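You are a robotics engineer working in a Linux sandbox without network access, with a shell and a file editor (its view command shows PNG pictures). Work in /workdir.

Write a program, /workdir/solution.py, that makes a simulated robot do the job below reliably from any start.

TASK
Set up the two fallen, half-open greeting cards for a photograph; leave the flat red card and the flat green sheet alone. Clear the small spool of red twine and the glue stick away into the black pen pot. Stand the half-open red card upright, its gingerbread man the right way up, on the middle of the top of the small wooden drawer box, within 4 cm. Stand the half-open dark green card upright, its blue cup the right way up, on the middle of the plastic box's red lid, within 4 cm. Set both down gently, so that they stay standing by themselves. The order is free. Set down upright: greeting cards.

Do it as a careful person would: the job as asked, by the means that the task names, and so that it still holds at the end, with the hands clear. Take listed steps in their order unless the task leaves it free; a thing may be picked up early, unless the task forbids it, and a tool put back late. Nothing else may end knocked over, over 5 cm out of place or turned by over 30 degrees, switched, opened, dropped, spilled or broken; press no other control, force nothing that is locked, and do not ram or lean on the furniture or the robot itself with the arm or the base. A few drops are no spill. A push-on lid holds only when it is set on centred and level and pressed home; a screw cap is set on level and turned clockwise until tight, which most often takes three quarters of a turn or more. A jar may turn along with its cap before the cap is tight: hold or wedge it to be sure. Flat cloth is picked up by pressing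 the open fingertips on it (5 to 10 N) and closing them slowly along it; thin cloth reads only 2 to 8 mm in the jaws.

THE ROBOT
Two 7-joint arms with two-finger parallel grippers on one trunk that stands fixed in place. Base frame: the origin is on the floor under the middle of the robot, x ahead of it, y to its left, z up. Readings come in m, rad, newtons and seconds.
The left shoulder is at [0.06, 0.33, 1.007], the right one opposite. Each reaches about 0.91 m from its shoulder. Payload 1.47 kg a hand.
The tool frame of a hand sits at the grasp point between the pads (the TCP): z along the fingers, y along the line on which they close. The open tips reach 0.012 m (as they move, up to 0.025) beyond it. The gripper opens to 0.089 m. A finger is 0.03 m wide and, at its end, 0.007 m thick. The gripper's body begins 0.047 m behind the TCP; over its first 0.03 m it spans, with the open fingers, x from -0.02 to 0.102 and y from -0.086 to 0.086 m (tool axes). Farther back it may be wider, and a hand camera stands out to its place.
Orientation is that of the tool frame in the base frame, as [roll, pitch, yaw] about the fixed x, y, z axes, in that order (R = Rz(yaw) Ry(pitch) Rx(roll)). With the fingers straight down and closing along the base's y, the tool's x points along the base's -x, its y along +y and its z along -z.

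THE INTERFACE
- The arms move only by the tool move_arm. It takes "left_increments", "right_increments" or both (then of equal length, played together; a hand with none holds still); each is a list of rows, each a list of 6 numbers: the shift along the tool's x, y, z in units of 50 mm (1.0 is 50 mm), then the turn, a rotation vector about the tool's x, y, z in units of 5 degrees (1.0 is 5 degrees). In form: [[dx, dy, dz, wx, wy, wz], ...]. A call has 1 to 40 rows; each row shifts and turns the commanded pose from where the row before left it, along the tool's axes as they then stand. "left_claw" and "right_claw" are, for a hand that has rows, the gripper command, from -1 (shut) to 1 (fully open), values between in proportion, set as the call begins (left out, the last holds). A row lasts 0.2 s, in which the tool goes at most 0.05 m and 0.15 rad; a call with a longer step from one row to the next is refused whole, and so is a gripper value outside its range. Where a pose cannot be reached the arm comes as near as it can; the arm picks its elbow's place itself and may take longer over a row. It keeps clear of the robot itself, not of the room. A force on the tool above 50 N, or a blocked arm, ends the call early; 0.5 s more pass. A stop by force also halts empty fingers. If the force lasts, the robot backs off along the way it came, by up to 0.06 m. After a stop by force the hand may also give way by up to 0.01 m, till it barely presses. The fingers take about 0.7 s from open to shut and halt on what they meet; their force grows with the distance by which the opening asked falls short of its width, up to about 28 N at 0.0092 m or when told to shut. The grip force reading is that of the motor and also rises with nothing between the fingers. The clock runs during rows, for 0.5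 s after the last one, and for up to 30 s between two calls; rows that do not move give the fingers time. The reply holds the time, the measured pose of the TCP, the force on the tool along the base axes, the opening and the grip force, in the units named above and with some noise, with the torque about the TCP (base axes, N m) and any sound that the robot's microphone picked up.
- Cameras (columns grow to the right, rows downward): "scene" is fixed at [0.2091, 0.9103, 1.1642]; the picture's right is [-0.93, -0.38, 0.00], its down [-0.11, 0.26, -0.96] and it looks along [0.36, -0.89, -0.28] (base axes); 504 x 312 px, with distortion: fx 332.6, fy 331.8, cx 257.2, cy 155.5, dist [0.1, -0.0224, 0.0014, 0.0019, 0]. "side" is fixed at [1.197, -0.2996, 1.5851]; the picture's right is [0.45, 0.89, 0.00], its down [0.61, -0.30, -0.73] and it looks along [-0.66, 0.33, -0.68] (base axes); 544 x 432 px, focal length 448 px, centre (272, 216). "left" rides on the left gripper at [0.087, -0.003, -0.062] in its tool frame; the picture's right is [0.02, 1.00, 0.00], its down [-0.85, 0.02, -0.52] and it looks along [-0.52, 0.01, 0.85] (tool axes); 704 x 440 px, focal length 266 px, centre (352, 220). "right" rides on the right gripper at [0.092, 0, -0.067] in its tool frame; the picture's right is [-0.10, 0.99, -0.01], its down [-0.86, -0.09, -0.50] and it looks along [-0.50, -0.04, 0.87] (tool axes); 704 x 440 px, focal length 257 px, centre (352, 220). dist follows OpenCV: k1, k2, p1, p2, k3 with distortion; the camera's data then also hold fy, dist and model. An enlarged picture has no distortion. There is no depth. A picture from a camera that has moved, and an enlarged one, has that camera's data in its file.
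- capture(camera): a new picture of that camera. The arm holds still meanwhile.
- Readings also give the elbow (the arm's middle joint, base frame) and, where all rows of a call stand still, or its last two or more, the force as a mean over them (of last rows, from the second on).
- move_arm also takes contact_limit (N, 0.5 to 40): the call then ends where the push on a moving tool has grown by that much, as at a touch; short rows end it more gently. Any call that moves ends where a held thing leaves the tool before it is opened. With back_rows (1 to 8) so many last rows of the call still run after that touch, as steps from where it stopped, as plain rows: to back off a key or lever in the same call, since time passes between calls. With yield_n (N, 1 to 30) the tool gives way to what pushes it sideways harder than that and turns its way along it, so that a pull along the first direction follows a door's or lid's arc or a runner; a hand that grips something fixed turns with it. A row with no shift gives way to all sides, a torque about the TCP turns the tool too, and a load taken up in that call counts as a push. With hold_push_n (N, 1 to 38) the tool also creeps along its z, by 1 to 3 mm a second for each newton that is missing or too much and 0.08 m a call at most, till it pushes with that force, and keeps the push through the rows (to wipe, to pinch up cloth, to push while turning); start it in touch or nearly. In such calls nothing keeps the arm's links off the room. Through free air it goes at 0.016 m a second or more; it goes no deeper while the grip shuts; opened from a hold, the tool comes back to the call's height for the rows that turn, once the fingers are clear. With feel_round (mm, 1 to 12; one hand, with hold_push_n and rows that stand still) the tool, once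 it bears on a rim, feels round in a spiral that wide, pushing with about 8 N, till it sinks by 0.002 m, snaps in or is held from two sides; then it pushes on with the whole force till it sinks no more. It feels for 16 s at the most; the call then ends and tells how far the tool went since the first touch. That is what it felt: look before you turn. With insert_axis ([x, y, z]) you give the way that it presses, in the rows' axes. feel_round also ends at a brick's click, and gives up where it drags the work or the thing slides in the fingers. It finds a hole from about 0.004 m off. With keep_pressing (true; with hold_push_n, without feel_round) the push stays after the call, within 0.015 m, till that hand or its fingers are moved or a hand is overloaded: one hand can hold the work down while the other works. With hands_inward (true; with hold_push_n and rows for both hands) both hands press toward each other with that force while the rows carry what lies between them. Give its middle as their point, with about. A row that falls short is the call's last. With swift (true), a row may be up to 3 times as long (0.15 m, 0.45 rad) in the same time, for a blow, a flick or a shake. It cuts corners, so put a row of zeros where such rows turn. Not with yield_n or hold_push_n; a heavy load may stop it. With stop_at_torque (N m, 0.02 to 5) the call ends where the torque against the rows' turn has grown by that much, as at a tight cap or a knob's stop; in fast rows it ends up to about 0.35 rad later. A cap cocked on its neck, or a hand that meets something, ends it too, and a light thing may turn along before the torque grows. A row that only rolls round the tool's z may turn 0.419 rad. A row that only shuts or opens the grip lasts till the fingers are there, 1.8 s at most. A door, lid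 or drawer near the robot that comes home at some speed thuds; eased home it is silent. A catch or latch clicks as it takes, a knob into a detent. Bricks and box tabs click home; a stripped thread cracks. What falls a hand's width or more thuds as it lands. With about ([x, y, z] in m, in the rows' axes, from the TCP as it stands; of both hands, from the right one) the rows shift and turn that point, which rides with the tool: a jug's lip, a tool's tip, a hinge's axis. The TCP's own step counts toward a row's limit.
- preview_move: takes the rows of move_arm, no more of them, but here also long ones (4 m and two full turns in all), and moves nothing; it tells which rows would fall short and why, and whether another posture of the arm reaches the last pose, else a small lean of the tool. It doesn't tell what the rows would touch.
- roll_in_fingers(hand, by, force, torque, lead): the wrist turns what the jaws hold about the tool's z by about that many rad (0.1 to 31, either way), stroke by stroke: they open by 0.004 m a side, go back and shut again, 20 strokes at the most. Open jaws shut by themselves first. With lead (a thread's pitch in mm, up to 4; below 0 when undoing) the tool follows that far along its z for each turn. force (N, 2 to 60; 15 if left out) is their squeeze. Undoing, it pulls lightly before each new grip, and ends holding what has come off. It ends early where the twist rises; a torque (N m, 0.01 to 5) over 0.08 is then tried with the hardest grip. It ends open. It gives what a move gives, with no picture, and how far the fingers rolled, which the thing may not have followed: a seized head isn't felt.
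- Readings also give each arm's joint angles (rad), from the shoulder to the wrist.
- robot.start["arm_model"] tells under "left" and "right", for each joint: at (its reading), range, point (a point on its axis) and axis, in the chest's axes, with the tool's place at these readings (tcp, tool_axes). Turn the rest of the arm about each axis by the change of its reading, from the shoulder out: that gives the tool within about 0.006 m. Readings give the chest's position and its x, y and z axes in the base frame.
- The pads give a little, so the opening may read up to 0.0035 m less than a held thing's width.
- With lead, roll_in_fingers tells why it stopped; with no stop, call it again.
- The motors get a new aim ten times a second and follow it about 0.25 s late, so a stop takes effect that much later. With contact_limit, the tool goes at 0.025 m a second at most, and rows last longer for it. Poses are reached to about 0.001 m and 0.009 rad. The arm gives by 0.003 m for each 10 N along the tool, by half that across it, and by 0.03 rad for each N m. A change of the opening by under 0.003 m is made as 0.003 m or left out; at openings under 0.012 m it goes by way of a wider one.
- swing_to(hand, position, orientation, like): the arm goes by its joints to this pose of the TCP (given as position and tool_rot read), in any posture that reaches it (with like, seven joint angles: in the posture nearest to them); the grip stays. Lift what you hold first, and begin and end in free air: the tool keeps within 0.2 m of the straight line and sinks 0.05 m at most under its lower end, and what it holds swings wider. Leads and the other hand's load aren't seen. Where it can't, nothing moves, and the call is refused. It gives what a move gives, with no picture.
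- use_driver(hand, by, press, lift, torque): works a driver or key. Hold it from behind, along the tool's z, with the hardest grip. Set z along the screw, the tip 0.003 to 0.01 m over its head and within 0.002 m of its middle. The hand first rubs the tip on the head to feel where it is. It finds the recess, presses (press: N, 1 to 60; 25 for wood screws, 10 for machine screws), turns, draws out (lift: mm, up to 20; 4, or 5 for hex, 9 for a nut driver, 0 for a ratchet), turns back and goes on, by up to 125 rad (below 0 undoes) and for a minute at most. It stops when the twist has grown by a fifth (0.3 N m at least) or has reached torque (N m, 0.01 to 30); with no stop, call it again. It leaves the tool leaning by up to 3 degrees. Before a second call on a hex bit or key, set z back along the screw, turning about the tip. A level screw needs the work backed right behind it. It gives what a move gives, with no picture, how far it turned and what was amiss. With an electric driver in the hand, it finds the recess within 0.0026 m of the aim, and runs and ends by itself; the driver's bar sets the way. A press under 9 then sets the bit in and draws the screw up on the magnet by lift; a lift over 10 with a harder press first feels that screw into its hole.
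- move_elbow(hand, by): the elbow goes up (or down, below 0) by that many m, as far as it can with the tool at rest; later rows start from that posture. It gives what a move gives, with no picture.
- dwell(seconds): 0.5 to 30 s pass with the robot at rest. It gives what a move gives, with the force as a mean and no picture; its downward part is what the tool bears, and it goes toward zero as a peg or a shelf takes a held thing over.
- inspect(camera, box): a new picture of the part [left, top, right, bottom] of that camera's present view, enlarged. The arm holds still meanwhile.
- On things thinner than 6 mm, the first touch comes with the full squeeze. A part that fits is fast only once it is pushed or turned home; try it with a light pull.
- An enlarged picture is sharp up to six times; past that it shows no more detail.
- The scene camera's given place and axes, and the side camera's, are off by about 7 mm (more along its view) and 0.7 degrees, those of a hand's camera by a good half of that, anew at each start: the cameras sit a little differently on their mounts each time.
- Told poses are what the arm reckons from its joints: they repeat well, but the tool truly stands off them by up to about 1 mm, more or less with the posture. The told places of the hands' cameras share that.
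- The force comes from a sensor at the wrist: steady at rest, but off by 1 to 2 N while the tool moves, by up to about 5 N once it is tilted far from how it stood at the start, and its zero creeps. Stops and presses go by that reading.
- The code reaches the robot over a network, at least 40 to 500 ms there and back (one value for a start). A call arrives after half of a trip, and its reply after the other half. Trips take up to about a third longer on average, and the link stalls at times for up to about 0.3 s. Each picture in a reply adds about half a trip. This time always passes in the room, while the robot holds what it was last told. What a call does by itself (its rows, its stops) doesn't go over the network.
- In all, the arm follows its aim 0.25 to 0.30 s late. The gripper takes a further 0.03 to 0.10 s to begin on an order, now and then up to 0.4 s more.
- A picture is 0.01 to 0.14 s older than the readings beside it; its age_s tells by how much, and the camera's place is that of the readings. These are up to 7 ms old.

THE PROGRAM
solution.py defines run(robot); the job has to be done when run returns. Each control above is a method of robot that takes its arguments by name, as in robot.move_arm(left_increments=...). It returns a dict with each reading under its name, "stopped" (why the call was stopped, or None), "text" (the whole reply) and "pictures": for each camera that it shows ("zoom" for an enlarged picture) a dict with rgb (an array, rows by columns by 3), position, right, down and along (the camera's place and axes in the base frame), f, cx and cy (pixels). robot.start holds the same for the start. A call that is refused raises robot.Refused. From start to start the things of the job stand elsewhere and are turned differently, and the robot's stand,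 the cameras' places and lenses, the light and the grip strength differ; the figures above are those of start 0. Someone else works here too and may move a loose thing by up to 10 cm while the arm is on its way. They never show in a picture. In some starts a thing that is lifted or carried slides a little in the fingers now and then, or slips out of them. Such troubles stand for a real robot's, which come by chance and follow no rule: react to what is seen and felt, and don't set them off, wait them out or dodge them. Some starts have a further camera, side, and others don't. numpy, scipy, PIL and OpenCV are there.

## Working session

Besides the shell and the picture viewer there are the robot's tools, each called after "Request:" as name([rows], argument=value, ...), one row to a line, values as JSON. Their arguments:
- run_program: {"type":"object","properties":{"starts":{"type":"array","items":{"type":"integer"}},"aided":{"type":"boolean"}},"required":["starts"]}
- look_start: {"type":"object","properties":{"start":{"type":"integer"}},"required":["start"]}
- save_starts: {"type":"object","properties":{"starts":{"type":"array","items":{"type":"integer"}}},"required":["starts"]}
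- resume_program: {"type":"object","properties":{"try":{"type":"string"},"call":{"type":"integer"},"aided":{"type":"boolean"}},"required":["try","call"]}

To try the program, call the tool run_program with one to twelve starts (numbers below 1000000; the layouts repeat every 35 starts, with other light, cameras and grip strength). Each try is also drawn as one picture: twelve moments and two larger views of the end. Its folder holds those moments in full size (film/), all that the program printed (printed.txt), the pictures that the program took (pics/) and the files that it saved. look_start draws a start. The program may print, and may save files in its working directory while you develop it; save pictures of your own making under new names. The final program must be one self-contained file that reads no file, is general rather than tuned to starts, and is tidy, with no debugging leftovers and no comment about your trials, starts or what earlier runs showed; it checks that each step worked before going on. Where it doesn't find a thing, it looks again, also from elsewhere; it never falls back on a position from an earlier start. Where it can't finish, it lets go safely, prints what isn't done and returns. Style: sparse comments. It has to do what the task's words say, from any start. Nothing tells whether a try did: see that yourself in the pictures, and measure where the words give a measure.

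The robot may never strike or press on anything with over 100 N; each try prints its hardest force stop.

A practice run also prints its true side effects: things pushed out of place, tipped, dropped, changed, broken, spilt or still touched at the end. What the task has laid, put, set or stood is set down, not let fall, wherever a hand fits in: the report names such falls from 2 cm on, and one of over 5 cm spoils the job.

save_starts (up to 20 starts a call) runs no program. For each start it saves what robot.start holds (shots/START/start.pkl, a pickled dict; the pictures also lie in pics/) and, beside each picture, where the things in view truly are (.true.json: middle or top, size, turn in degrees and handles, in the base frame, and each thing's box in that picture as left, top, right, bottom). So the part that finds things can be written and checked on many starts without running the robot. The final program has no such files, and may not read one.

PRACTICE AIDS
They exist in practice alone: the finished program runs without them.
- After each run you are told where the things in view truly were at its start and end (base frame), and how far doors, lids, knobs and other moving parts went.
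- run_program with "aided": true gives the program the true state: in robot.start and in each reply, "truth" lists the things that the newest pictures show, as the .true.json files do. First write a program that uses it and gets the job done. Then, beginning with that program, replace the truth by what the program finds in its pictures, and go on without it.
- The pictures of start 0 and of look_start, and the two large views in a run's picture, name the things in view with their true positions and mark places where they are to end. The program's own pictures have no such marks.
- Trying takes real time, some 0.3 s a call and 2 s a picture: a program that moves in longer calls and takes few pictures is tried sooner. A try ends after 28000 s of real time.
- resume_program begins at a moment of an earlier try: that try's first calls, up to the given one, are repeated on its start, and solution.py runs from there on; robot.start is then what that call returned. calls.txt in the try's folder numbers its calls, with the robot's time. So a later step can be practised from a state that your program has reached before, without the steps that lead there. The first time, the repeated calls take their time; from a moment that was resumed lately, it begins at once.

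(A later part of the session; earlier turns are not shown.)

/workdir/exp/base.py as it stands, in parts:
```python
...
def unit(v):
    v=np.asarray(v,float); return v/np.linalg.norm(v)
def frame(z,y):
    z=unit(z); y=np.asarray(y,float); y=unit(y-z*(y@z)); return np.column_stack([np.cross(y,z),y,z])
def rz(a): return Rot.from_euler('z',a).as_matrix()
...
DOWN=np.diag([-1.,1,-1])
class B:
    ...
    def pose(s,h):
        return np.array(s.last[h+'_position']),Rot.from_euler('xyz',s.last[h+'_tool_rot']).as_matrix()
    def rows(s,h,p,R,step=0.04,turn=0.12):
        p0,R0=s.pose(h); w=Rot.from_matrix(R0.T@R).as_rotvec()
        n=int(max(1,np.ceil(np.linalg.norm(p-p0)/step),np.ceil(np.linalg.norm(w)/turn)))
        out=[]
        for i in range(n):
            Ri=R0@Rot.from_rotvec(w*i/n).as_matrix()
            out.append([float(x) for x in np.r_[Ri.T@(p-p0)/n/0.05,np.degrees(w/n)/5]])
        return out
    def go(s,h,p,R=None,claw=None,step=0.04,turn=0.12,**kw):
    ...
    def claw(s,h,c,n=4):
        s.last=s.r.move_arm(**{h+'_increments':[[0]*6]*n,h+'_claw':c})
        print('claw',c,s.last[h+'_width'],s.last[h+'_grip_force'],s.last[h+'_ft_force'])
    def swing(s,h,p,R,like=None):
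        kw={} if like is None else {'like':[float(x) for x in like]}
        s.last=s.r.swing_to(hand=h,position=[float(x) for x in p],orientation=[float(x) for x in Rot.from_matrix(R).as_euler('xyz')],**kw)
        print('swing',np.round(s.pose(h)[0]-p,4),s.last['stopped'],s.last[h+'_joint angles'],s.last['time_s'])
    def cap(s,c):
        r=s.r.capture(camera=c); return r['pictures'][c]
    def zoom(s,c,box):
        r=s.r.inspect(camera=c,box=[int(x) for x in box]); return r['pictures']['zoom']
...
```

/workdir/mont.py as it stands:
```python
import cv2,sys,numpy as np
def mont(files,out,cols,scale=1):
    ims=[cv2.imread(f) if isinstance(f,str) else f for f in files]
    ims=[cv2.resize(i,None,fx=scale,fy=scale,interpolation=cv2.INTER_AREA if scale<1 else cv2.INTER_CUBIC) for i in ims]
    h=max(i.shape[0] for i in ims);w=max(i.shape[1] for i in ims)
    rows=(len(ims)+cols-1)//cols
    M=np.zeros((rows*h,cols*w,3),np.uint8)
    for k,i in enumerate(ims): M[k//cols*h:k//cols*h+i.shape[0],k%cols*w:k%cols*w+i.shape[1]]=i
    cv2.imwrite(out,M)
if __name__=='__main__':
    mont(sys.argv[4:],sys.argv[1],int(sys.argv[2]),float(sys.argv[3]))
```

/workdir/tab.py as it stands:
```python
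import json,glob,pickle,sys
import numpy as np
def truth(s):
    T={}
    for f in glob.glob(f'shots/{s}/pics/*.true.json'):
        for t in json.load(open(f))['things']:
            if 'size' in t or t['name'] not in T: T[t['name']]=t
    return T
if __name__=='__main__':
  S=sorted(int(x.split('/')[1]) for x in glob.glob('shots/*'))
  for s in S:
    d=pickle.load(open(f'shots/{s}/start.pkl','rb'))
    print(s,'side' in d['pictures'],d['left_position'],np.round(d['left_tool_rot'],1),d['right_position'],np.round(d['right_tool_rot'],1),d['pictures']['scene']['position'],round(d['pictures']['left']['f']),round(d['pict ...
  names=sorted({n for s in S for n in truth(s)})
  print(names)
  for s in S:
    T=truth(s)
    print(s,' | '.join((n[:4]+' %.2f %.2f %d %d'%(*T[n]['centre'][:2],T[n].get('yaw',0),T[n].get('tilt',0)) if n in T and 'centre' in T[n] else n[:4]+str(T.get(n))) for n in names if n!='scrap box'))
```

```bash
cd /workdir; ls -R runs/003_start0 | head -70; cat runs/003_start0/calls.txt; head -c 5000 runs/003_start0/printed.txt
```

```text
runs/003_start0:
calls.txt
film
film.png
pics
printed.txt
solution.py

runs/003_start0/film:
00_0s.png
01_0s.png
02_0s.png
03_5s.png
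04_5s.png
05_5s.png
06_5s.png
07_5s.png
08_5s.png
09_10s.png
10_10s.png
11_10s.png

runs/003_start0/pics:
000_left.json
000_left.png
000_right.json
000_right.png
000_scene.json
000_scene.png
000_side.json
000_side.png
003_left.json
003_left.png
005_zoom.json
005_zoom.png
006_zoom.json
006_zoom.png
007_zoom.json
007_zoom.png
008_zoom.json
008_zoom.png
009_zoom.json
009_zoom.png
010_zoom.json
010_zoom.png
011_zoom.json
011_zoom.png
013_left.json
013_left.png
014_zoom.json
014_zoom.png
1 2.3 s move_arm
2 5.0 s move_arm
3 5.2 s capture
4 5.4 s inspect
5 5.7 s inspect
6 6.0 s inspect
7 6.3 s inspect
8 6.6 s inspect
9 6.9 s inspect
10 7.2 s inspect
11 9.4 s move_arm
12 9.6 s capture
13 9.9 s inspect
[{'name': 'twine spool', 'centre': [0.63, 0.205, 0.78], 'size': [0.032, 0.032, 0.032], 'yaw': -84.0, 'tilt': 0, 'foot_top_z': [0.764, 0.796]}, {'name': 'pen pot', 'centre': [0.744, 0.196, 0.819], 'size': [0.08, 0.08, 0.098], 'yaw': 53.0, 'tilt': 0, 'foot_top_z': [0.77, 0.868]}, {'name': 'glue stick', 'centre': [0.493, 0.501, 0.812], 'size': [0.025, 0.024, 0.097], 'yaw': 122.0, 'tilt': 0, 'foot_top_z': [0.764, 0.861]}, {'name': 'gingerbread greeting card', 'centre': [0.522, 0.16, 0.792], 'size': [0.105, 0.056, 0.148], 'yaw': -61.0, 'tilt': 90, 'foot_top_z': [0.764, 0.82]}, {'name': 'small drawer box', 'centre': [0.804, -0.01, 0.828], 'size': [0.284, 0.135, 0.128], 'yaw': -80.0, 'tilt': 0, 'foot_top_z': [0.764, 0.892]}, {'name': 'cocoa thank-you card', 'centre': [0.577, -0.283, 0.792], 'size': [0.105, 0.056, 0.148], 'yaw': -59.0, 'tilt': 90, 'foot_top_z': [0.764, 0.82]}, {'name': 'lid', 'centre': [0.579, -0.023, 0.823], 'size': [0.17, 0.098, 0.017], 'yaw': -89.0, 'tilt': 0, 'foot_top_z': [0.815, 0.832]}, {'name': 'scrap box', 'centre': [0.579, -0.023, 0.794], 'size': [0.162, 0.09, 0.061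], 'yaw': -89.0, 'tilt': 0, 'foot_top_z': [0.764, 0.825]}]
go right [ 0.42 -0.3   1.1 ] err [-0.0002 -0.0006  0.    ] 0.11 None [-0.1  0.4  0.3] 0.0888 0.0 [0.524, -0.419, -0.342, 2.04, -0.134, 1.501, -2.923] [] 2.3
1.5927519798278809 dict_keys(['stopped', 'text', 'time_s', 'left_position', 'left_tool_rot', 'left_ft_force', 'left_moment', 'left_width', 'left_grip_force', 'left_joint angles', 'left_elbow', 'right_position', 'right_tool_rot', 'right_ft_force', 'right_moment', 'right_width', 'right_grip_force', 'right_joint angles', 'right_elbow', "right joints allow a turn about the tool's z of", 'chest position', 'chest axes', 'truth', 'pictures'])
time_s: 2.3
left_position: [0.3454, 0.1848, 1.197]
left_tool_rot: [3.141, 0.0, 3.141]
left_ft_force: [0.2, 0.1, 0.0]
left_moment: [-0.01, 0.02, 0.0]
left_width: 0.0888
left_grip_force: 0.1
left_joint angles: [1.133, -0.492, -0.422, 1.778, -0.201, 1.813, -2.435]
left_elbow: [0.0389, 0.4262, 1.288]
right_position: [0.4198, -0.3006, 1.1]
right_tool_rot: [3.14, -0.001, -3.142]
right_ft_force: [-0.1, 0.4, 0.3]
right_moment: [-0.06, -0.01, -0.01]
right_width: 0.0888
right_grip_force: 0.0
right_joint angles: [0.524, -0.419, -0.342, 2.04, -0.134, 1.501, -2.923]
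right_elbow: [0.0049, -0.3818, 1.295]
right joints allow a turn about the tool's z of: [6.283, -0.175]
chest position: [0.0002, -0.0001, 1.007]
chest axes: [[1.0, 0.0, 0.0], [0.0, 1.0, 0.0], [0.0, 0.0, 1.0]]
go left [0.62 0.15 1.02] err [ 0.     -0.0003 -0.0015] 0.26 None [ 0.3 -0.4 -1.1] 0.0888 0.1 [0.466, 0.899, -0.6, 0.597, 0.511, 2.025, -2.991] [] 5.0
0.7431201934814453 dict_keys(['stopped', 'text', 'taken', 'truth', 'pictures']) taken
twine spool [np.float64(327.49752017883776), np.float64(170.45528348272754), np.float64(467.49752017883776), np.float64(257.9552834827275)] 0.5945477485656738 {'position': array([0.5551, 0.1461, 1.1033]), 'right': array([-0.0204,  0.9998,  0.0011]), 'down': array([0.9681, 0.0194, 0.25  ]), 'along': array([ 0.2499,  0.0062, -0.9682]), 'f': 1338.5, 'cx': 125.7, 'cy': 252.7, 'age_s': 0.042, 'rgb': (440, 704, 3)}
pen pot [np.float64(289.50048694368826), np.float64(250.42586893028084), np.float64(489.50048694368826), np.float64(375.42586893028084)] 0.6232388019561768 {'position': array([0.5551, 0.1463, 1.1035]), 'right': array([-0.0207,  0.9998,  0.001 ]), 'down': array([0.968 , 0.0198, 0.2502]), 'along': array([ 0.2501,  0.0061, -0.9682]), 'f': 936.9, 'cx': 221.8, 'cy': -105.6, 'age_s': 0.031, 'rgb': (440, 704, 3)}
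lid [np.float64(48.22446634130583), np.float64(84.07989164066134), np.float64(328.22446634130586), np.float64(259.07989164066134)] 0.5892252922058105 {'position': array([0.5551, 0.1462, 1.1035]), 'right': array([-0.0206,  0.9998,  0.001 ]), 'down': array([0.9681, 0.0197, 0.2502]), 'along': array([ 0.2501,  0.0061, -0.9682]), 'f': 669.2, 'cx': 764.3, 'cy': 341.9, 'age_s': 0.031, 'rgb': (440, 704, 3)}
gingerbread greeting card [np.float64(224.69068731774524), np.float64(32.968650020591895), np.float64(504.69068731774524), np.float64(207.9686500205919)] 0.5608279705047607 {'position': array([0.5551, 0.1462, 1.1035]), 'right': array([-0.0206,  0.9998,  0.001 ]), 'down': array([0.968 , 0.0197, 0.2502]), 'along': array([ 0.2501,  0.0061, -0.9682]), 'f': 669.2, 'cx': 321.8, 'cy': 472.7, 'age_s': 0.021, 'rgb': (440, 704, 3)}
small drawer box [np.float64(20.783822247326697), np.float64(232.17632832104385), np.float64(420.7838222473267), 440] 0.6146762371063232 {'position': array([0.5551, 0.1462, 1.1035]), 'right': array([-0.0207,  0.9998,  0.001 ]), 'down': array([0.968 , 0.0197, 0.2502]), 'along': array([ 0.2502,  0.0061, -0.9682]), 'f': 468.5, 'cx': 584.3, 'cy': 52.8, 'age_s': 0.044, 'rgb': (440, 704, 3)}
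{'position': array([0.5551, 0.1462, 1.1035]), 'right': array([-0.0206,  0.9998,  0.001 ]), 'down': array([0.968 , 0.0197, 0.2502]), 'along': array([ 0.2502,  0.0061, -0.9682]), 'f': 266.2, 'cx': 352
```

```bash
cd /workdir; python3 mont.py v/a.png 3 1 runs/003_start0/pics/{003_left,005_zoom,006_zoom,007_zoom,008_zoom,009_zoom,011_zoom,013_left,014_zoom}.png
```

```text
(no output)
```

View /workdir/v/a.png

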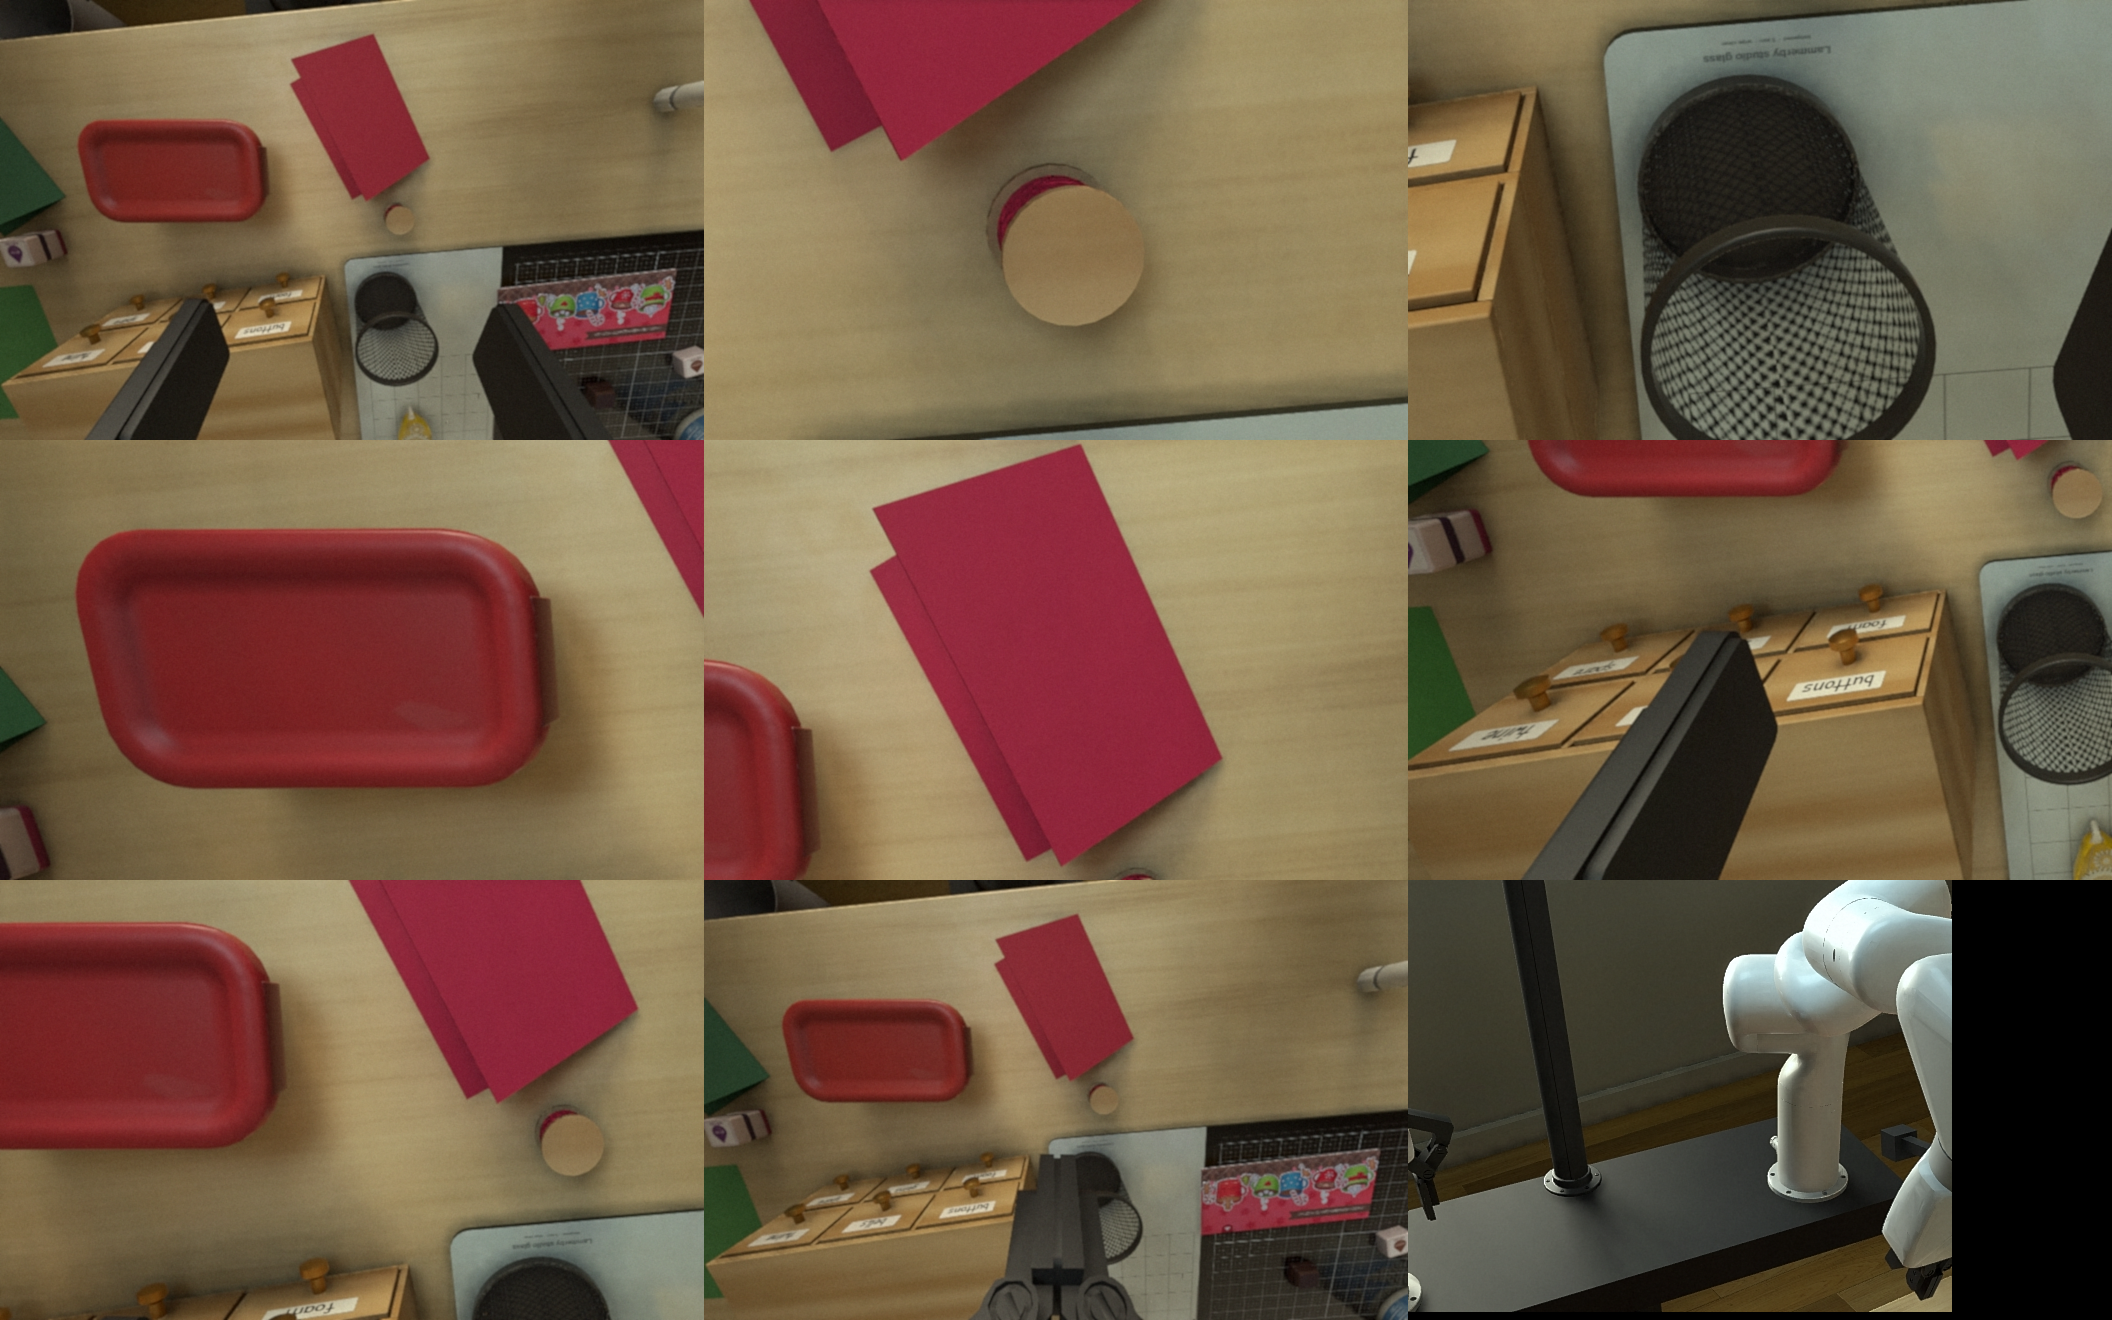

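```bash
cd /workdir; cat > t1.py <<'E'
import pickle,numpy as np
from scipy.spatial.transform import Rotation as Rot
from tab import truth
np.set_printoptions(precision=3,suppress=True,linewidth=200)
for s in range(35):
    d=pickle.load(open(f'shots/{s}/start.pkl','rb'))
    o=[]
    for h in('left','right'):
        R=Rot.from_euler('xyz',d[h+'_tool_rot']).as_matrix();p=np.array(d[h+'_position']);c=d['pictures'][h]
        o+=[R.T@(c['position']-p),R.T@c['along']]
    T=truth(s)
    ds=[]
    for n in('pen pot','small drawer box','glue stick','twine spool','gingerbread greeting card','cocoa thank-you card','lid'):
        c=np.array(T[n]['centre'][:2]); ds.append('%s %.2f/%.2f'%(n[:3],np.linalg.norm(c-[.06,.33]),np.linalg.norm(c-[.06,-.33])))
    print(s,*o,*ds,T['twine spool']['foot_top_z'][0],round(T['pen pot']['foot_top_z'][0]-T['twine spool']['foot_top_z'][0],3),round(T['glue stick']['foot_top_z'][0]-T['twine spool']['foot_top_z'][0],3))
E
python3 t1.py
cat > exp/e2.py <<'E'
def mount(robot,h):
    d=robot.start
    R=Rot.from_euler('xyz',d[h+'_tool_rot']).as_matrix();p=np.array(d[h+'_position']);c=d['pictures'][h]
    return R.T@(c['position']-p),R.T@np.column_stack([c['right'],c['down'],c['along']])
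def campose(m,pos,along,down):
    C=frame(along,down); R=C@m[1].T
    return np.array(pos)-R@m[0],R
def run(robot):
    b=B(robot)
    m=mount(robot,'left')
    out=[]
    P=np.array([0.45,-0.2,1.1])
    b.go('right',P,DOWN)
    p,R=campose(m,[0.45,0.2,1.2],[0,-1,0],[0,0,-1])
    print(p,R)
    p,R=campose(m,[0.45,0.2,1.2],[0,-1,0],[0,0,1])
    print(p,R)
    p,R=campose(m,[0.45,0.2,1.2],[0,-1,0],[0,0,-1])
    b.swing('left',p,R)
    for yaw in(0,np.pi/2):
        b.go('right',P,rz(yaw)@DOWN)
        for c in(1,-0.28,-0.6,-1):
            b.claw('right',c,6)
            z=b.zoom('left',[352-160,220-100,352+160,220+100])
            out.append((z,b.pose('right'),b.last['right_width']))
            if yaw==0: break
        out.append((b.cap('left'),b.pose('right'),b.last['right_joint angles']))
    pickle.dump(out,open('out.pkl','wb'))
E
cat exp/base.py exp/e2.py > solution.py
```

```text
0 [ 0.087 -0.004 -0.061] [-0.525  0.008  0.851] [ 0.09  -0.001 -0.066] [-0.501 -0.04   0.864] pen 0.70/0.86 sma 0.82/0.81 glu 0.47/0.94 twi 0.58/0.78 gin 0.49/0.67 coc 0.80/0.52 lid 0.63/0.60 0.764 0.006 0.0
1 [ 0.087  0.002 -0.062] [-0.568  0.039  0.822] [ 0.085  0.002 -0.062] [-0.442 -0.042  0.896] pen 0.86/0.89 sma 0.91/0.72 glu 0.56/0.59 twi 0.67/0.70 gin 0.64/0.61 coc 0.89/0.46 lid 0.71/0.50 0.758 0.007 0.0
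2 [ 0.091 -0.001 -0.063] [-0.577 -0.038  0.816] [ 0.083  0.006 -0.064] [-0.524  0.031  0.851] pen 0.77/0.90 sma 0.81/0.73 glu 0.39/0.69 twi 0.57/0.71 gin 0.48/0.61 coc 0.80/0.44 lid 0.63/0.51 0.757 0.007 0.0
3 [ 0.093 -0.004 -0.065] [-0.578  0.059  0.814] [ 0.084 -0.006 -0.063] [-0.549 -0.027  0.835] pen 0.73/0.88 sma 0.85/0.83 glu 0.44/0.73 twi 0.61/0.79 gin 0.52/0.68 coc 0.82/0.54 lid 0.65/0.60 0.757 0.006 0.0
4 [ 0.093 -0.    -0.063] [-0.555 -0.033  0.831] [ 0.088 -0.003 -0.061] [-0.552  0.049  0.832] pen 0.81/0.96 sma 0.86/0.78 glu 0.46/0.60 twi 0.62/0.75 gin 0.54/0.66 coc 0.84/0.50 lid 0.67/0.57 0.76 0.007 0.0
5 [ 0.094  0.002 -0.066] [-0.535  0.002  0.845] [ 0.089  0.002 -0.06 ] [-0.48  -0.062  0.875] pen 0.64/1.15 sma 0.66/0.98 glu 0.23/0.88 twi 0.43/0.91 gin 0.34/0.79 coc 0.67/0.72 lid 0.48/0.77 0.754 0.007 0.0
6 [ 0.096 -0.005 -0.067] [-0.513 -0.004  0.859] [ 0.087  0.005 -0.06 ] [-0.507  0.041  0.861] pen 0.75/0.86 sma 0.85/0.73 glu 0.52/0.72 twi 0.60/0.70 gin 0.52/0.59 coc 0.84/0.45 lid 0.66/0.50 0.759 0.007 0.0
7 [ 0.086 -0.003 -0.062] [-0.461 -0.069  0.885] [ 0.085  0.002 -0.063] [-0.584  0.009  0.812] pen 0.73/0.82 sma 0.86/0.74 glu 0.49/0.80 twi 0.63/0.72 gin 0.54/0.61 coc 0.85/0.46 lid 0.67/0.52 0.764 0.006 0.0
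8 [ 0.085  0.003 -0.062] [-0.461 -0.052  0.886] [ 0.088  0.005 -0.063] [-0.472  0.061  0.88 ] pen 0.73/0.89 sma 0.80/0.75 glu 0.37/0.80 twi 0.57/0.75 gin 0.47/0.64 coc 0.78/0.45 lid 0.61/0.55 0.76 0.006 0.0
9 [ 0.09  -0.005 -0.061] [-0.467  0.038  0.883] [ 0.089  0.003 -0.067] [-0.553 -0.024  0.833] pen 0.75/0.74 sma 0.89/0.69 glu 0.43/0.74 twi 0.64/0.65 gin 0.55/0.54 coc 0.88/0.42 lid 0.69/0.46 0.766 0.007 0.0
10 [ 0.091 -0.002 -0.066] [-0.501  0.043  0.865] [ 0.089 -0.006 -0.061] [-0.482 -0.026  0.876] pen 0.70/0.79 sma 0.82/0.72 glu 0.51/0.82 twi 0.58/0.71 gin 0.49/0.61 coc 0.80/0.43 lid 0.62/0.52 0.76 0.007 0.0
11 [ 0.095 -0.005 -0.065] [-0.588  0.007  0.809] [ 0.088 -0.004 -0.064] [-0.54   0.035  0.841] pen 0.72/0.90 sma 0.78/0.72 glu 0.35/0.74 twi 0.54/0.70 gin 0.46/0.59 coc 0.80/0.43 lid 0.61/0.51 0.76 0.007 0.0
12 [ 0.091  0.001 -0.065] [-0.534 -0.059  0.843] [ 0.088 -0.003 -0.063] [-0.544  0.002  0.839] pen 0.69/0.85 sma 0.82/0.76 glu 0.49/0.91 twi 0.59/0.75 gin 0.50/0.64 coc 0.82/0.48 lid 0.64/0.56 0.756 0.007 0.0
13 [ 0.086 -0.003 -0.065] [-0.527 -0.041  0.849] [ 0.086  0.005 -0.061] [-0.557 -0.059  0.828] pen 0.79/0.84 sma 0.90/0.73 glu 0.63/0.83 twi 0.66/0.69 gin 0.57/0.59 coc 0.89/0.46 lid 0.72/0.51 0.761 0.007 0.0
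14 [ 0.087 -0.003 -0.066] [-0.561  0.023  0.828] [ 0.087 -0.003 -0.061] [-0.463  0.065  0.884] pen 0.69/0.84 sma 0.81/0.75 glu 0.45/0.72 twi 0.57/0.74 gin 0.48/0.63 coc 0.79/0.46 lid 0.63/0.54 0.76 0.006 0.0
15 [ 0.095  0.003 -0.064] [-0.584 -0.047  0.811] [ 0.089 -0.007 -0.066] [-0.491 -0.045  0.87 ] pen 0.71/0.89 sma 0.82/0.75 glu 0.55/0.80 twi 0.57/0.72 gin 0.49/0.61 coc 0.83/0.48 lid 0.64/0.54 0.761 0.007 0.0
16 [ 0.09   0.001 -0.063] [-0.471  0.011  0.882] [ 0.09  -0.006 -0.064] [-0.58  -0.035  0.814] pen 0.68/0.78 sma 0.80/0.71 glu 0.51/0.76 twi 0.57/0.70 gin 0.48/0.60 coc 0.81/0.43 lid 0.61/0.51 0.768 0.006 0.0
17 [ 0.084 -0.003 -0.062] [-0.53   0.016  0.848] [ 0.091  0.004 -0.062] [-0.48   0.066  0.875] pen 0.78/0.92 sma 0.84/0.75 glu 0.44/0.74 twi 0.60/0.72 gin 0.51/0.61 coc 0.82/0.46 lid 0.65/0.53 0.769 0.007 0.0
18 [ 0.092  0.003 -0.062] [-0.512 -0.016  0.859] [ 0.084  0.001 -0.062] [-0.559  0.043  0.828] pen 0.76/0.95 sma 0.81/0.80 glu 0.52/0.99 twi 0.60/0.79 gin 0.50/0.69 coc 0.79/0.51 lid 0.62/0.60 0.767 0.006 0.0
19 [ 0.087  0.    -0.062] [-0.565  0.024  0.824] [ 0.086  0.002 -0.063] [-0.456 -0.03   0.889] pen 0.70/0.78 sma 0.83/0.71 glu 0.43/0.63 twi 0.60/0.70 gin 0.51/0.60 coc 0.82/0.43 lid 0.64/0.50 0.766 0.006 0.0
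20 [ 0.087 -0.003 -0.065] [-0.471 -0.03   0.882] [ 0.084 -0.001 -0.061] [-0.465  0.033  0.885] pen 0.79/0.94 sma 0.84/0.79 glu 0.36/0.68 twi 0.60/0.75 gin 0.52/0.64 coc 0.85/0.52 lid 0.67/0.57 0.751 0.007 0.0
21 [ 0.087  0.001 -0.062] [-0.46  -0.056  0.886] [ 0.083 -0.005 -0.061] [-0.522 -0.05   0.852] pen 0.77/0.89 sma 0.82/0.72 glu 0.52/0.85 twi 0.58/0.70 gin 0.49/0.59 coc 0.82/0.44 lid 0.63/0.50 0.75 0.007 0.0
22 [ 0.09  -0.006 -0.065] [-0.571  0.053  0.819] [ 0.081  0.001 -0.06 ] [-0.53   0.007  0.848] pen 0.75/0.93 sma 0.81/0.76 glu 0.52/0.91 twi 0.58/0.76 gin 0.49/0.65 coc 0.79/0.48 lid 0.63/0.55 0.761 0.006 0.0
23 [ 0.085 -0.    -0.064] [-0.568 -0.062  0.821] [ 0.083  0.002 -0.061] [-0.579 -0.005  0.816] pen 0.69/0.86 sma 0.77/0.74 glu 0.38/0.77 twi 0.53/0.73 gin 0.44/0.63 coc 0.76/0.44 lid 0.59/0.53 0.762 0.007 0.0
24 [ 0.09   0.005 -0.066] [-0.527  0.032  0.849] [ 0.085  0.003 -0.064] [-0.589  0.031  0.808] pen 0.77/0.86 sma 0.89/0.75 glu 0.58/0.71 twi 0.66/0.72 gin 0.57/0.61 coc 0.87/0.47 lid 0.71/0.53 0.753 0.006 0.0
25 [ 0.089  0.003 -0.061] [-0.486 -0.012  0.874] [ 0.088  0.001 -0.066] [-0.474 -0.028  0.88 ] pen 0.77/0.87 sma 0.81/0.72 glu 0.57/0.95 twi 0.58/0.71 gin 0.49/0.61 coc 0.81/0.44 lid 0.62/0.51 0.758 0.007 0.0
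26 [ 0.091  0.    -0.062] [-0.565 -0.065  0.822] [ 0.082  0.006 -0.061] [-0.579  0.043  0.814] pen 0.81/0.86 sma 0.90/0.74 glu 0.49/0.80 twi 0.67/0.71 gin 0.58/0.60 coc 0.87/0.45 lid 0.70/0.51 0.765 0.007 0.0
27 [ 0.087 -0.006 -0.06 ] [-0.581 -0.026  0.813] [ 0.087 -0.001 -0.06 ] [-0.461  0.02   0.887] pen 0.76/0.81 sma 0.90/0.75 glu 0.68/1.01 twi 0.67/0.73 gin 0.58/0.62 coc 0.87/0.47 lid 0.71/0.53 0.766 0.007 0.0
28 [ 0.084  0.001 -0.063] [-0.562  0.008  0.827] [ 0.091  0.001 -0.067] [-0.563 -0.017  0.826] pen 0.70/0.76 sma 0.84/0.71 glu 0.55/0.81 twi 0.61/0.68 gin 0.52/0.57 coc 0.85/0.44 lid 0.68/0.50 0.752 0.006 0.0
29 [ 0.086 -0.004 -0.063] [-0.454  0.07   0.888] [ 0.087 -0.    -0.062] [-0.589 -0.03   0.807] pen 0.79/0.84 sma 0.86/0.69 glu 0.43/0.56 twi 0.62/0.67 gin 0.53/0.57 coc 0.85/0.41 lid 0.67/0.47 0.759 0.006 0.0
30 [ 0.092  0.003 -0.061] [-0.582 -0.065  0.811] [ 0.084  0.001 -0.063] [-0.483  0.063  0.873] pen 0.93/0.61 sma 1.06/0.57 glu 0.66/0.58 twi 0.85/0.55 gin 0.74/0.44 coc 0.95/0.32 lid 0.84/0.36 0.756 0.007 0.0
31 [ 0.094  0.003 -0.064] [-0.454 -0.069  0.888] [ 0.086 -0.002 -0.061] [-0.513 -0.037  0.858] pen 0.79/0.81 sma 0.86/0.69 glu 0.53/0.87 twi 0.61/0.65 gin 0.53/0.55 coc 0.87/0.42 lid 0.68/0.48 0.762 0.007 0.0
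32 [ 0.094 -0.003 -0.062] [-0.448  0.047  0.893] [ 0.084 -0.001 -0.061] [-0.557 -0.028  0.83 ] pen 0.67/0.85 sma 0.80/0.73 glu 0.35/0.84 twi 0.55/0.71 gin 0.47/0.61 coc 0.79/0.43 lid 0.62/0.52 0.753 0.006 0.0
33 [ 0.085  0.005 -0.062] [-0.447 -0.062  0.892] [ 0.086  0.005 -0.061] [-0.481  0.058  0.875] pen 0.79/0.85 sma 0.82/0.68 glu 0.43/0.53 twi 0.60/0.68 gin 0.51/0.59 coc 0.81/0.39 lid 0.64/0.49 0.762 0.007 0.0
34 [ 0.084  0.005 -0.061] [-0.486  0.068  0.871] [ 0.084 -0.002 -0.065] [-0.59  -0.022  0.807] pen 0.67/0.76 sma 0.83/0.73 glu 0.48/0.64 twi 0.58/0.69 gin 0.51/0.59 coc 0.85/0.47 lid 0.66/0.52 0.752 0.006 0.0
```

Request:
run_program(starts=[0], aided=true)

```text
start 0: the program crashed; ended at 2 s after 2 calls; force stops 0; side effects: none; picture: runs/004_start0/film.png
truly, at the start (base frame, m): twine spool middle [0.63, 0.205, 0.78], turned -84.0 degrees; pen pot middle [0.744, 0.196, 0.819], turned 53.0 degrees; glue stick middle [0.493, 0.501, 0.812], turned 122.0 degrees; gingerbread greeting card middle [0.522, 0.16, 0.792], turned -61.0 degrees; small drawer box middle [0.804, -0.01, 0.828], turned -80.0 degrees; cocoa thank-you card middle [0.577, -0.283, 0.792], turned -59.0 degrees; lid middle [0.579, -0.023, 0.823], turned -89.0 degrees; scrap box middle [0.579, -0.023, 0.794], turned -89.0 degrees
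truly, at the end (base frame, m): twine spool middle [0.63, 0.205, 0.78], turned -84.0 degrees; pen pot middle [0.744, 0.196, 0.819], turned 53.0 degrees; glue stick middle [0.493, 0.501, 0.812], turned 122.0 degrees; gingerbread greeting card middle [0.522, 0.16, 0.792], turned -61.0 degrees; small drawer box middle [0.804, -0.01, 0.828], turned -80.0 degrees; cocoa thank-you card middle [0.577, -0.283, 0.792], turned -59.0 degrees; lid middle [0.579, -0.023, 0.823], turned -89.0 degrees; ink pad lid middle [0.674, -0.233, 0.795], turned -84.0 degrees; scrap box middle [0.579, -0.023, 0.794], turned -89.0 degrees; ink pad middle [0.674, -0.233, 0.791], turned -84.0 degrees; ink pad lid middle [0.674, -0.233, 0.777], turned -84.0 degrees; ink pad middle [0.674, -0.233, 0.772], turned -84.0 degrees
go right [ 0.45 -0.2   1.1 ] err [-0.0003 -0.0004 -0.0001] 0.11 None [-0.2  0.3  0.5] 0.0888 0.0 [0.55, -0.229, -0.199, 1.895, -0.044, 1.471, -2.78] [] 1.9
[0.44792667 0.10291228 1.15811083] [[-0.02209247 -0.9996846  -0.00449247]
 [ 0.52539517 -0.00780715 -0.85080478]
 [ 0.85048782 -0.02111542  0.52538758]]
[0.45207333 0.10291228 1.24188917] [[ 0.02209247  0.9996846   0.00449247]
 [ 0.52539517 -0.00780715 -0.85080478]
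 [-0.85048782  0.02111542 -0.52538758]]
Traceback (most recent call last):
  File "solution.py", line 67, in run
    b.swing('left',p,R)
    ~~~~~~~^^^^^^^^^^^^
  File "solution.py", line 39, in swing
    s.last=s.r.swing_to(hand=h,position=[float(x) for x in p],orientation=[float(x) for x in Rot.from_matrix(R).as_euler('xyz')],**kw)
           ~~~~~~~~~~~~^^^^^^^^^^^^^^^^^^^^^^^^^^^^^^^^^^^^^^^^^^^^^^^^^^^^^^^^^^^^^^^^^^^^^^^^^^^^^^^^^^^^^^^^^^^^^^^^^^^^^^^^^^^^^^^
Refused: it found no way there; nothing moved
```

```bash
cd /workdir; cat > exp/kin.py <<'E'
class Arm:
    def __init__(self, model, chest, axes):
        A = np.array(axes, float)
        self.at = np.array(model['at'], float)
        self.lo, self.hi = np.array(model['range'], float).T
        self.point = np.array(model['point']) @ A + chest
        self.axis = np.array([unit(a) for a in np.array(model['axis']) @ A])
        self.tcp = np.array(model['tcp']) @ A + chest
        self.tool = Rot.from_matrix((np.array(model['tool_axes']) @ A).T).as_matrix()
        self.K = np.array([np.cross(np.eye(3), a) for a in self.axis])
        self.KK = self.K @ self.K
    def fk(self, q):
        d = np.atleast_2d(q) - self.at
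        n = len(d)
        R, t = np.tile(np.eye(3), (n, 1, 1)), np.zeros((n, 3))
        pts, axs = np.empty((n, 7, 3)), np.empty((n, 7, 3))
        for j in range(7):
            pts[:, j], axs[:, j] = R @ self.point[j] + t, R @ self.axis[j]
            R = R @ (np.eye(3) + np.sin(d[:, j, None, None]) * self.K[j] + (1 - np.cos(d[:, j, None, None])) * self.KK[j])
            t = pts[:, j] - R @ self.point[j]
        return R @ self.tcp + t, R @ self.tool, pts, axs
    def ik(self, p, R, q, rounds=40, margin=0.08):
        q = np.array(np.atleast_2d(q), float)
        for i in range(rounds + 1):
            t, T, pts, axs = self.fk(q)
            e = np.hstack([p - t, 0.3 * Rot.from_matrix(R @ T.transpose(0, 2, 1)).as_rotvec()])
            if i == rounds: break
            J = np.concatenate([np.cross(axs, t[:, None] - pts), 0.3 * axs], 2)
            free = np.ones_like(q)
            for _ in range(2):
                Jf = J * free[..., None]
                dq = (Jf @ np.linalg.solve(Jf.transpose(0, 2, 1) @ Jf + 4e-4 * np.eye(6), e[..., None]))[..., 0]
                free = free * ~(((q <= self.lo + margin) & (dq < 0)) | ((q >= self.hi - margin) & (dq > 0)))
            dq /= np.maximum(1, np.abs(dq).max(1) / 0.4)[:, None]
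            q = np.clip(q + dq, self.lo + margin, self.hi - margin)
        return q, np.linalg.norm(e, axis=1)
def arms(start):
    return {h: Arm(start['arm_model'][h], np.array(start['chest position']), start['chest axes']) for h in ('left','right')}
E
cat > exp/e2.py <<'E'
def mount(robot,h):
    d=robot.start
    R=Rot.from_euler('xyz',d[h+'_tool_rot']).as_matrix();p=np.array(d[h+'_position']);c=d['pictures'][h]
    return R.T@(c['position']-p),R.T@np.column_stack([c['right'],c['down'],c['along']])
def campose(m,pos,along,down):
    C=frame(along,down); R=C@m[1].T
    return np.array(pos)-R@m[0],R
def run(robot):
    b=B(robot); A=arms(robot.start)
    m=mount(robot,'left')
    out=[]
    P=np.array([0.45,-0.25,1.1])
    b.go('right',P,DOWN)
    p,R=campose(m,[0.45,0.15,1.2],[0,-1,0],[0,0,1])
    q,e=A['left'].ik(p,R,b.last['left_joint angles']); print(q,e)
    p,R=campose(m,[0.45,0.15,1.2],[0,-1,0],[-1,0,0])
    q,e=A['left'].ik(p,R,b.last['left_joint angles']); print(q,e)
    p,R=campose(m,[0.45,0.15,1.2],[0,-1,0],[1,0,0])
    q,e=A['left'].ik(p,R,b.last['left_joint angles']); print(q,e)
    p,R=campose(m,[0.45,0.15,1.2],[0,-1,0],[0,0,-1])
    q,e=A['left'].ik(p,R,b.last['left_joint angles']); print(q,e)
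    for dn in ([0,0,1],[-1,0,0],[1,0,0],[0,0,-1]):
        p,R=campose(m,[0.45,0.15,1.2],[0,-1,0],dn)
        r=robot.preview_move(left_increments=b.rows('left',p,R,1,10)); print(r)
    p,R=campose(m,[0.45,0.15,1.2],[0,-1,0],[0,0,1])
    b.go('left',p,R)
    for yaw in(0,np.pi/2):
        b.go('right',P,rz(yaw)@DOWN)
        for c in(1,-0.28,-0.6,-1):
            b.claw('right',c,6)
            z=b.zoom('left',[352-160,220-100,352+160,220+100])
            out.append((z,b.pose('right'),b.last['right_width']))
            if yaw==0: break
        out.append((b.cap('left'),b.pose('right'),b.last['right_joint angles']))
    pickle.dump(out,open('out.pkl','wb'))
E
cat exp/base.py exp/kin.py exp/e2.py > solution.py
```

```text
(no output)
```

Request:
run_program(starts=[0], aided=true)

```text
start 0: the program ran to its end; ended at 24 s after 20 calls; force stops 0; side effects: none; picture: runs/005_start0/film.png
truly, at the start (base frame, m): twine spool middle [0.63, 0.205, 0.78], turned -84.0 degrees; pen pot middle [0.744, 0.196, 0.819], turned 53.0 degrees; glue stick middle [0.493, 0.501, 0.812], turned 122.0 degrees; gingerbread greeting card middle [0.522, 0.16, 0.792], turned -61.0 degrees; small drawer box middle [0.804, -0.01, 0.828], turned -80.0 degrees; cocoa thank-you card middle [0.577, -0.283, 0.792], turned -59.0 degrees; lid middle [0.579, -0.023, 0.823], turned -89.0 degrees; scrap box middle [0.579, -0.023, 0.794], turned -89.0 degrees
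truly, at the end (base frame, m): twine spool middle [0.63, 0.205, 0.78], turned -84.0 degrees; pen pot middle [0.744, 0.196, 0.819], turned 53.0 degrees; glue stick middle [0.493, 0.501, 0.812], turned 122.0 degrees; gingerbread greeting card middle [0.522, 0.16, 0.792], turned -61.0 degrees; small drawer box middle [0.804, -0.01, 0.828], turned -80.0 degrees; cocoa thank-you card middle [0.577, -0.283, 0.792], turned -59.0 degrees; lid middle [0.579, -0.023, 0.823], turned -89.0 degrees; ink pad lid middle [0.674, -0.233, 0.795], turned -84.0 degrees; ink pad middle [0.674, -0.233, 0.791], turned -84.0 degrees; ink pad lid middle [0.674, -0.233, 0.777], turned -84.0 degrees; scrap box middle [0.579, -0.023, 0.794], turned -89.0 degrees
'pictures': {}}
{'stopped': None, 'text': 'every row is in reach', 'every row is in reach': '', 'truth': [{'name': 'twine spool', 'centre': [0.63, 0.205, 0.78], 'size': [0.032, 0.032, 0.032], 'yaw': -84.0, 'tilt': 0, 'foot_top_z': [0.764, 0.796]}, {'name': 'pen pot', 'centre': [0.744, 0.196, 0.819], 'size': [0.08, 0.08, 0.098], 'yaw': 53.0, 'tilt': 0, 'foot_top_z': [0.77, 0.868]}, {'name': 'glue stick', 'centre': [0.493, 0.501, 0.812], 'size': [0.025, 0.024, 0.097], 'yaw': 122.0, 'tilt': 0, 'foot_top_z': [0.764, 0.861]}, {'name': 'gingerbread greeting card', 'centre': [0.522, 0.16, 0.792], 'size': [0.105, 0.056, 0.148], 'yaw': -61.0, 'tilt': 90, 'foot_top_z': [0.764, 0.82]}, {'name': 'small drawer box', 'centre': [0.804, -0.01, 0.828], 'size': [0.284, 0.135, 0.128], 'yaw': -80.0, 'tilt': 0, 'foot_top_z': [0.764, 0.892]}, {'name': 'cocoa thank-you card', 'centre': [0.577, -0.283, 0.792], 'size': [0.105, 0.056, 0.148], 'yaw': -59.0, 'tilt': 90, 'foot_top_z': [0.764, 0.82]}, {'name': 'lid', 'centre': [0.579, -0.023, 0.823], 'size': [0.17,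 0.098, 0.017], 'yaw': -89.0, 'tilt': 0, 'foot_top_z': [0.815, 0.832]}, {'name': 'ink pad lid', 'centre': [0.674, -0.233, 0.795], 'size': [0.034, 0.034, 0.012], 'yaw': -84.0, 'tilt': 0, 'foot_top_z': [0.789, 0.802]}, {'name': 'ink pad', 'centre': [0.674, -0.233, 0.791], 'size': [0.034, 0.034, 0.016], 'yaw': -84.0, 'tilt': 0, 'foot_top_z': [0.783, 0.799]}, {'name': 'ink pad lid', 'centre': [0.674, -0.233, 0.777], 'size': [0.034, 0.034, 0.012], 'yaw': -84.0, 'tilt': 0, 'foot_top_z': [0.77, 0.783]}, {'name': 'ink pad', 'centre': [0.674, -0.233, 0.772], 'size': [0.034, 0.034, 0.016], 'yaw': -84.0, 'tilt': 0, 'foot_top_z': [0.764, 0.78]}, {'name': 'scrap box', 'centre': [0.579, -0.023, 0.794], 'size': [0.162, 0.09, 0.061], 'yaw': -89.0, 'tilt': 0, 'foot_top_z': [0.764, 0.825]}], 'pictures': {}}
go left [0.452 0.053 1.242] err [-0.008   0.0101 -0.0047] 8.46 None [2.2 1.1 0.3] 0.0888 0.1 [2.897, -1.812, -0.278, 1.869, -1.464, 1.92, -3.065] [] 6.8
go right [ 0.45 -0.25  1.1 ] err [0.0007 0.0006 0.0009] 0.04 None [-0.1 -0.2  0.1] 0.0888 0.1 [0.527, -0.276, -0.272, 1.93, -0.073, 1.477, -2.869] [] 7.8
claw 1 0.0888 0.0 [-0.2, -0.2, 0.2]
go right [ 0.45 -0.25  1.1 ] err [-0.0002  0.0006 -0.0017] 15.2 None [ 0.  -0.3  0.3] 0.0888 0.2 [2.705, -1.663, -0.421, 1.756, -1.377, 2.717, -3.061] [] 13.8
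claw 1 0.0888 0.1 [0.0, -0.1, 0.2]
claw -0.28 0.032 0.1 [0.1, -0.1, 0.3]
claw -0.6 0.0179 0.1 [0.1, -0.1, 0.3]
claw -1 0.0 22.9 [-0.1, -0.2, 0.3]
```

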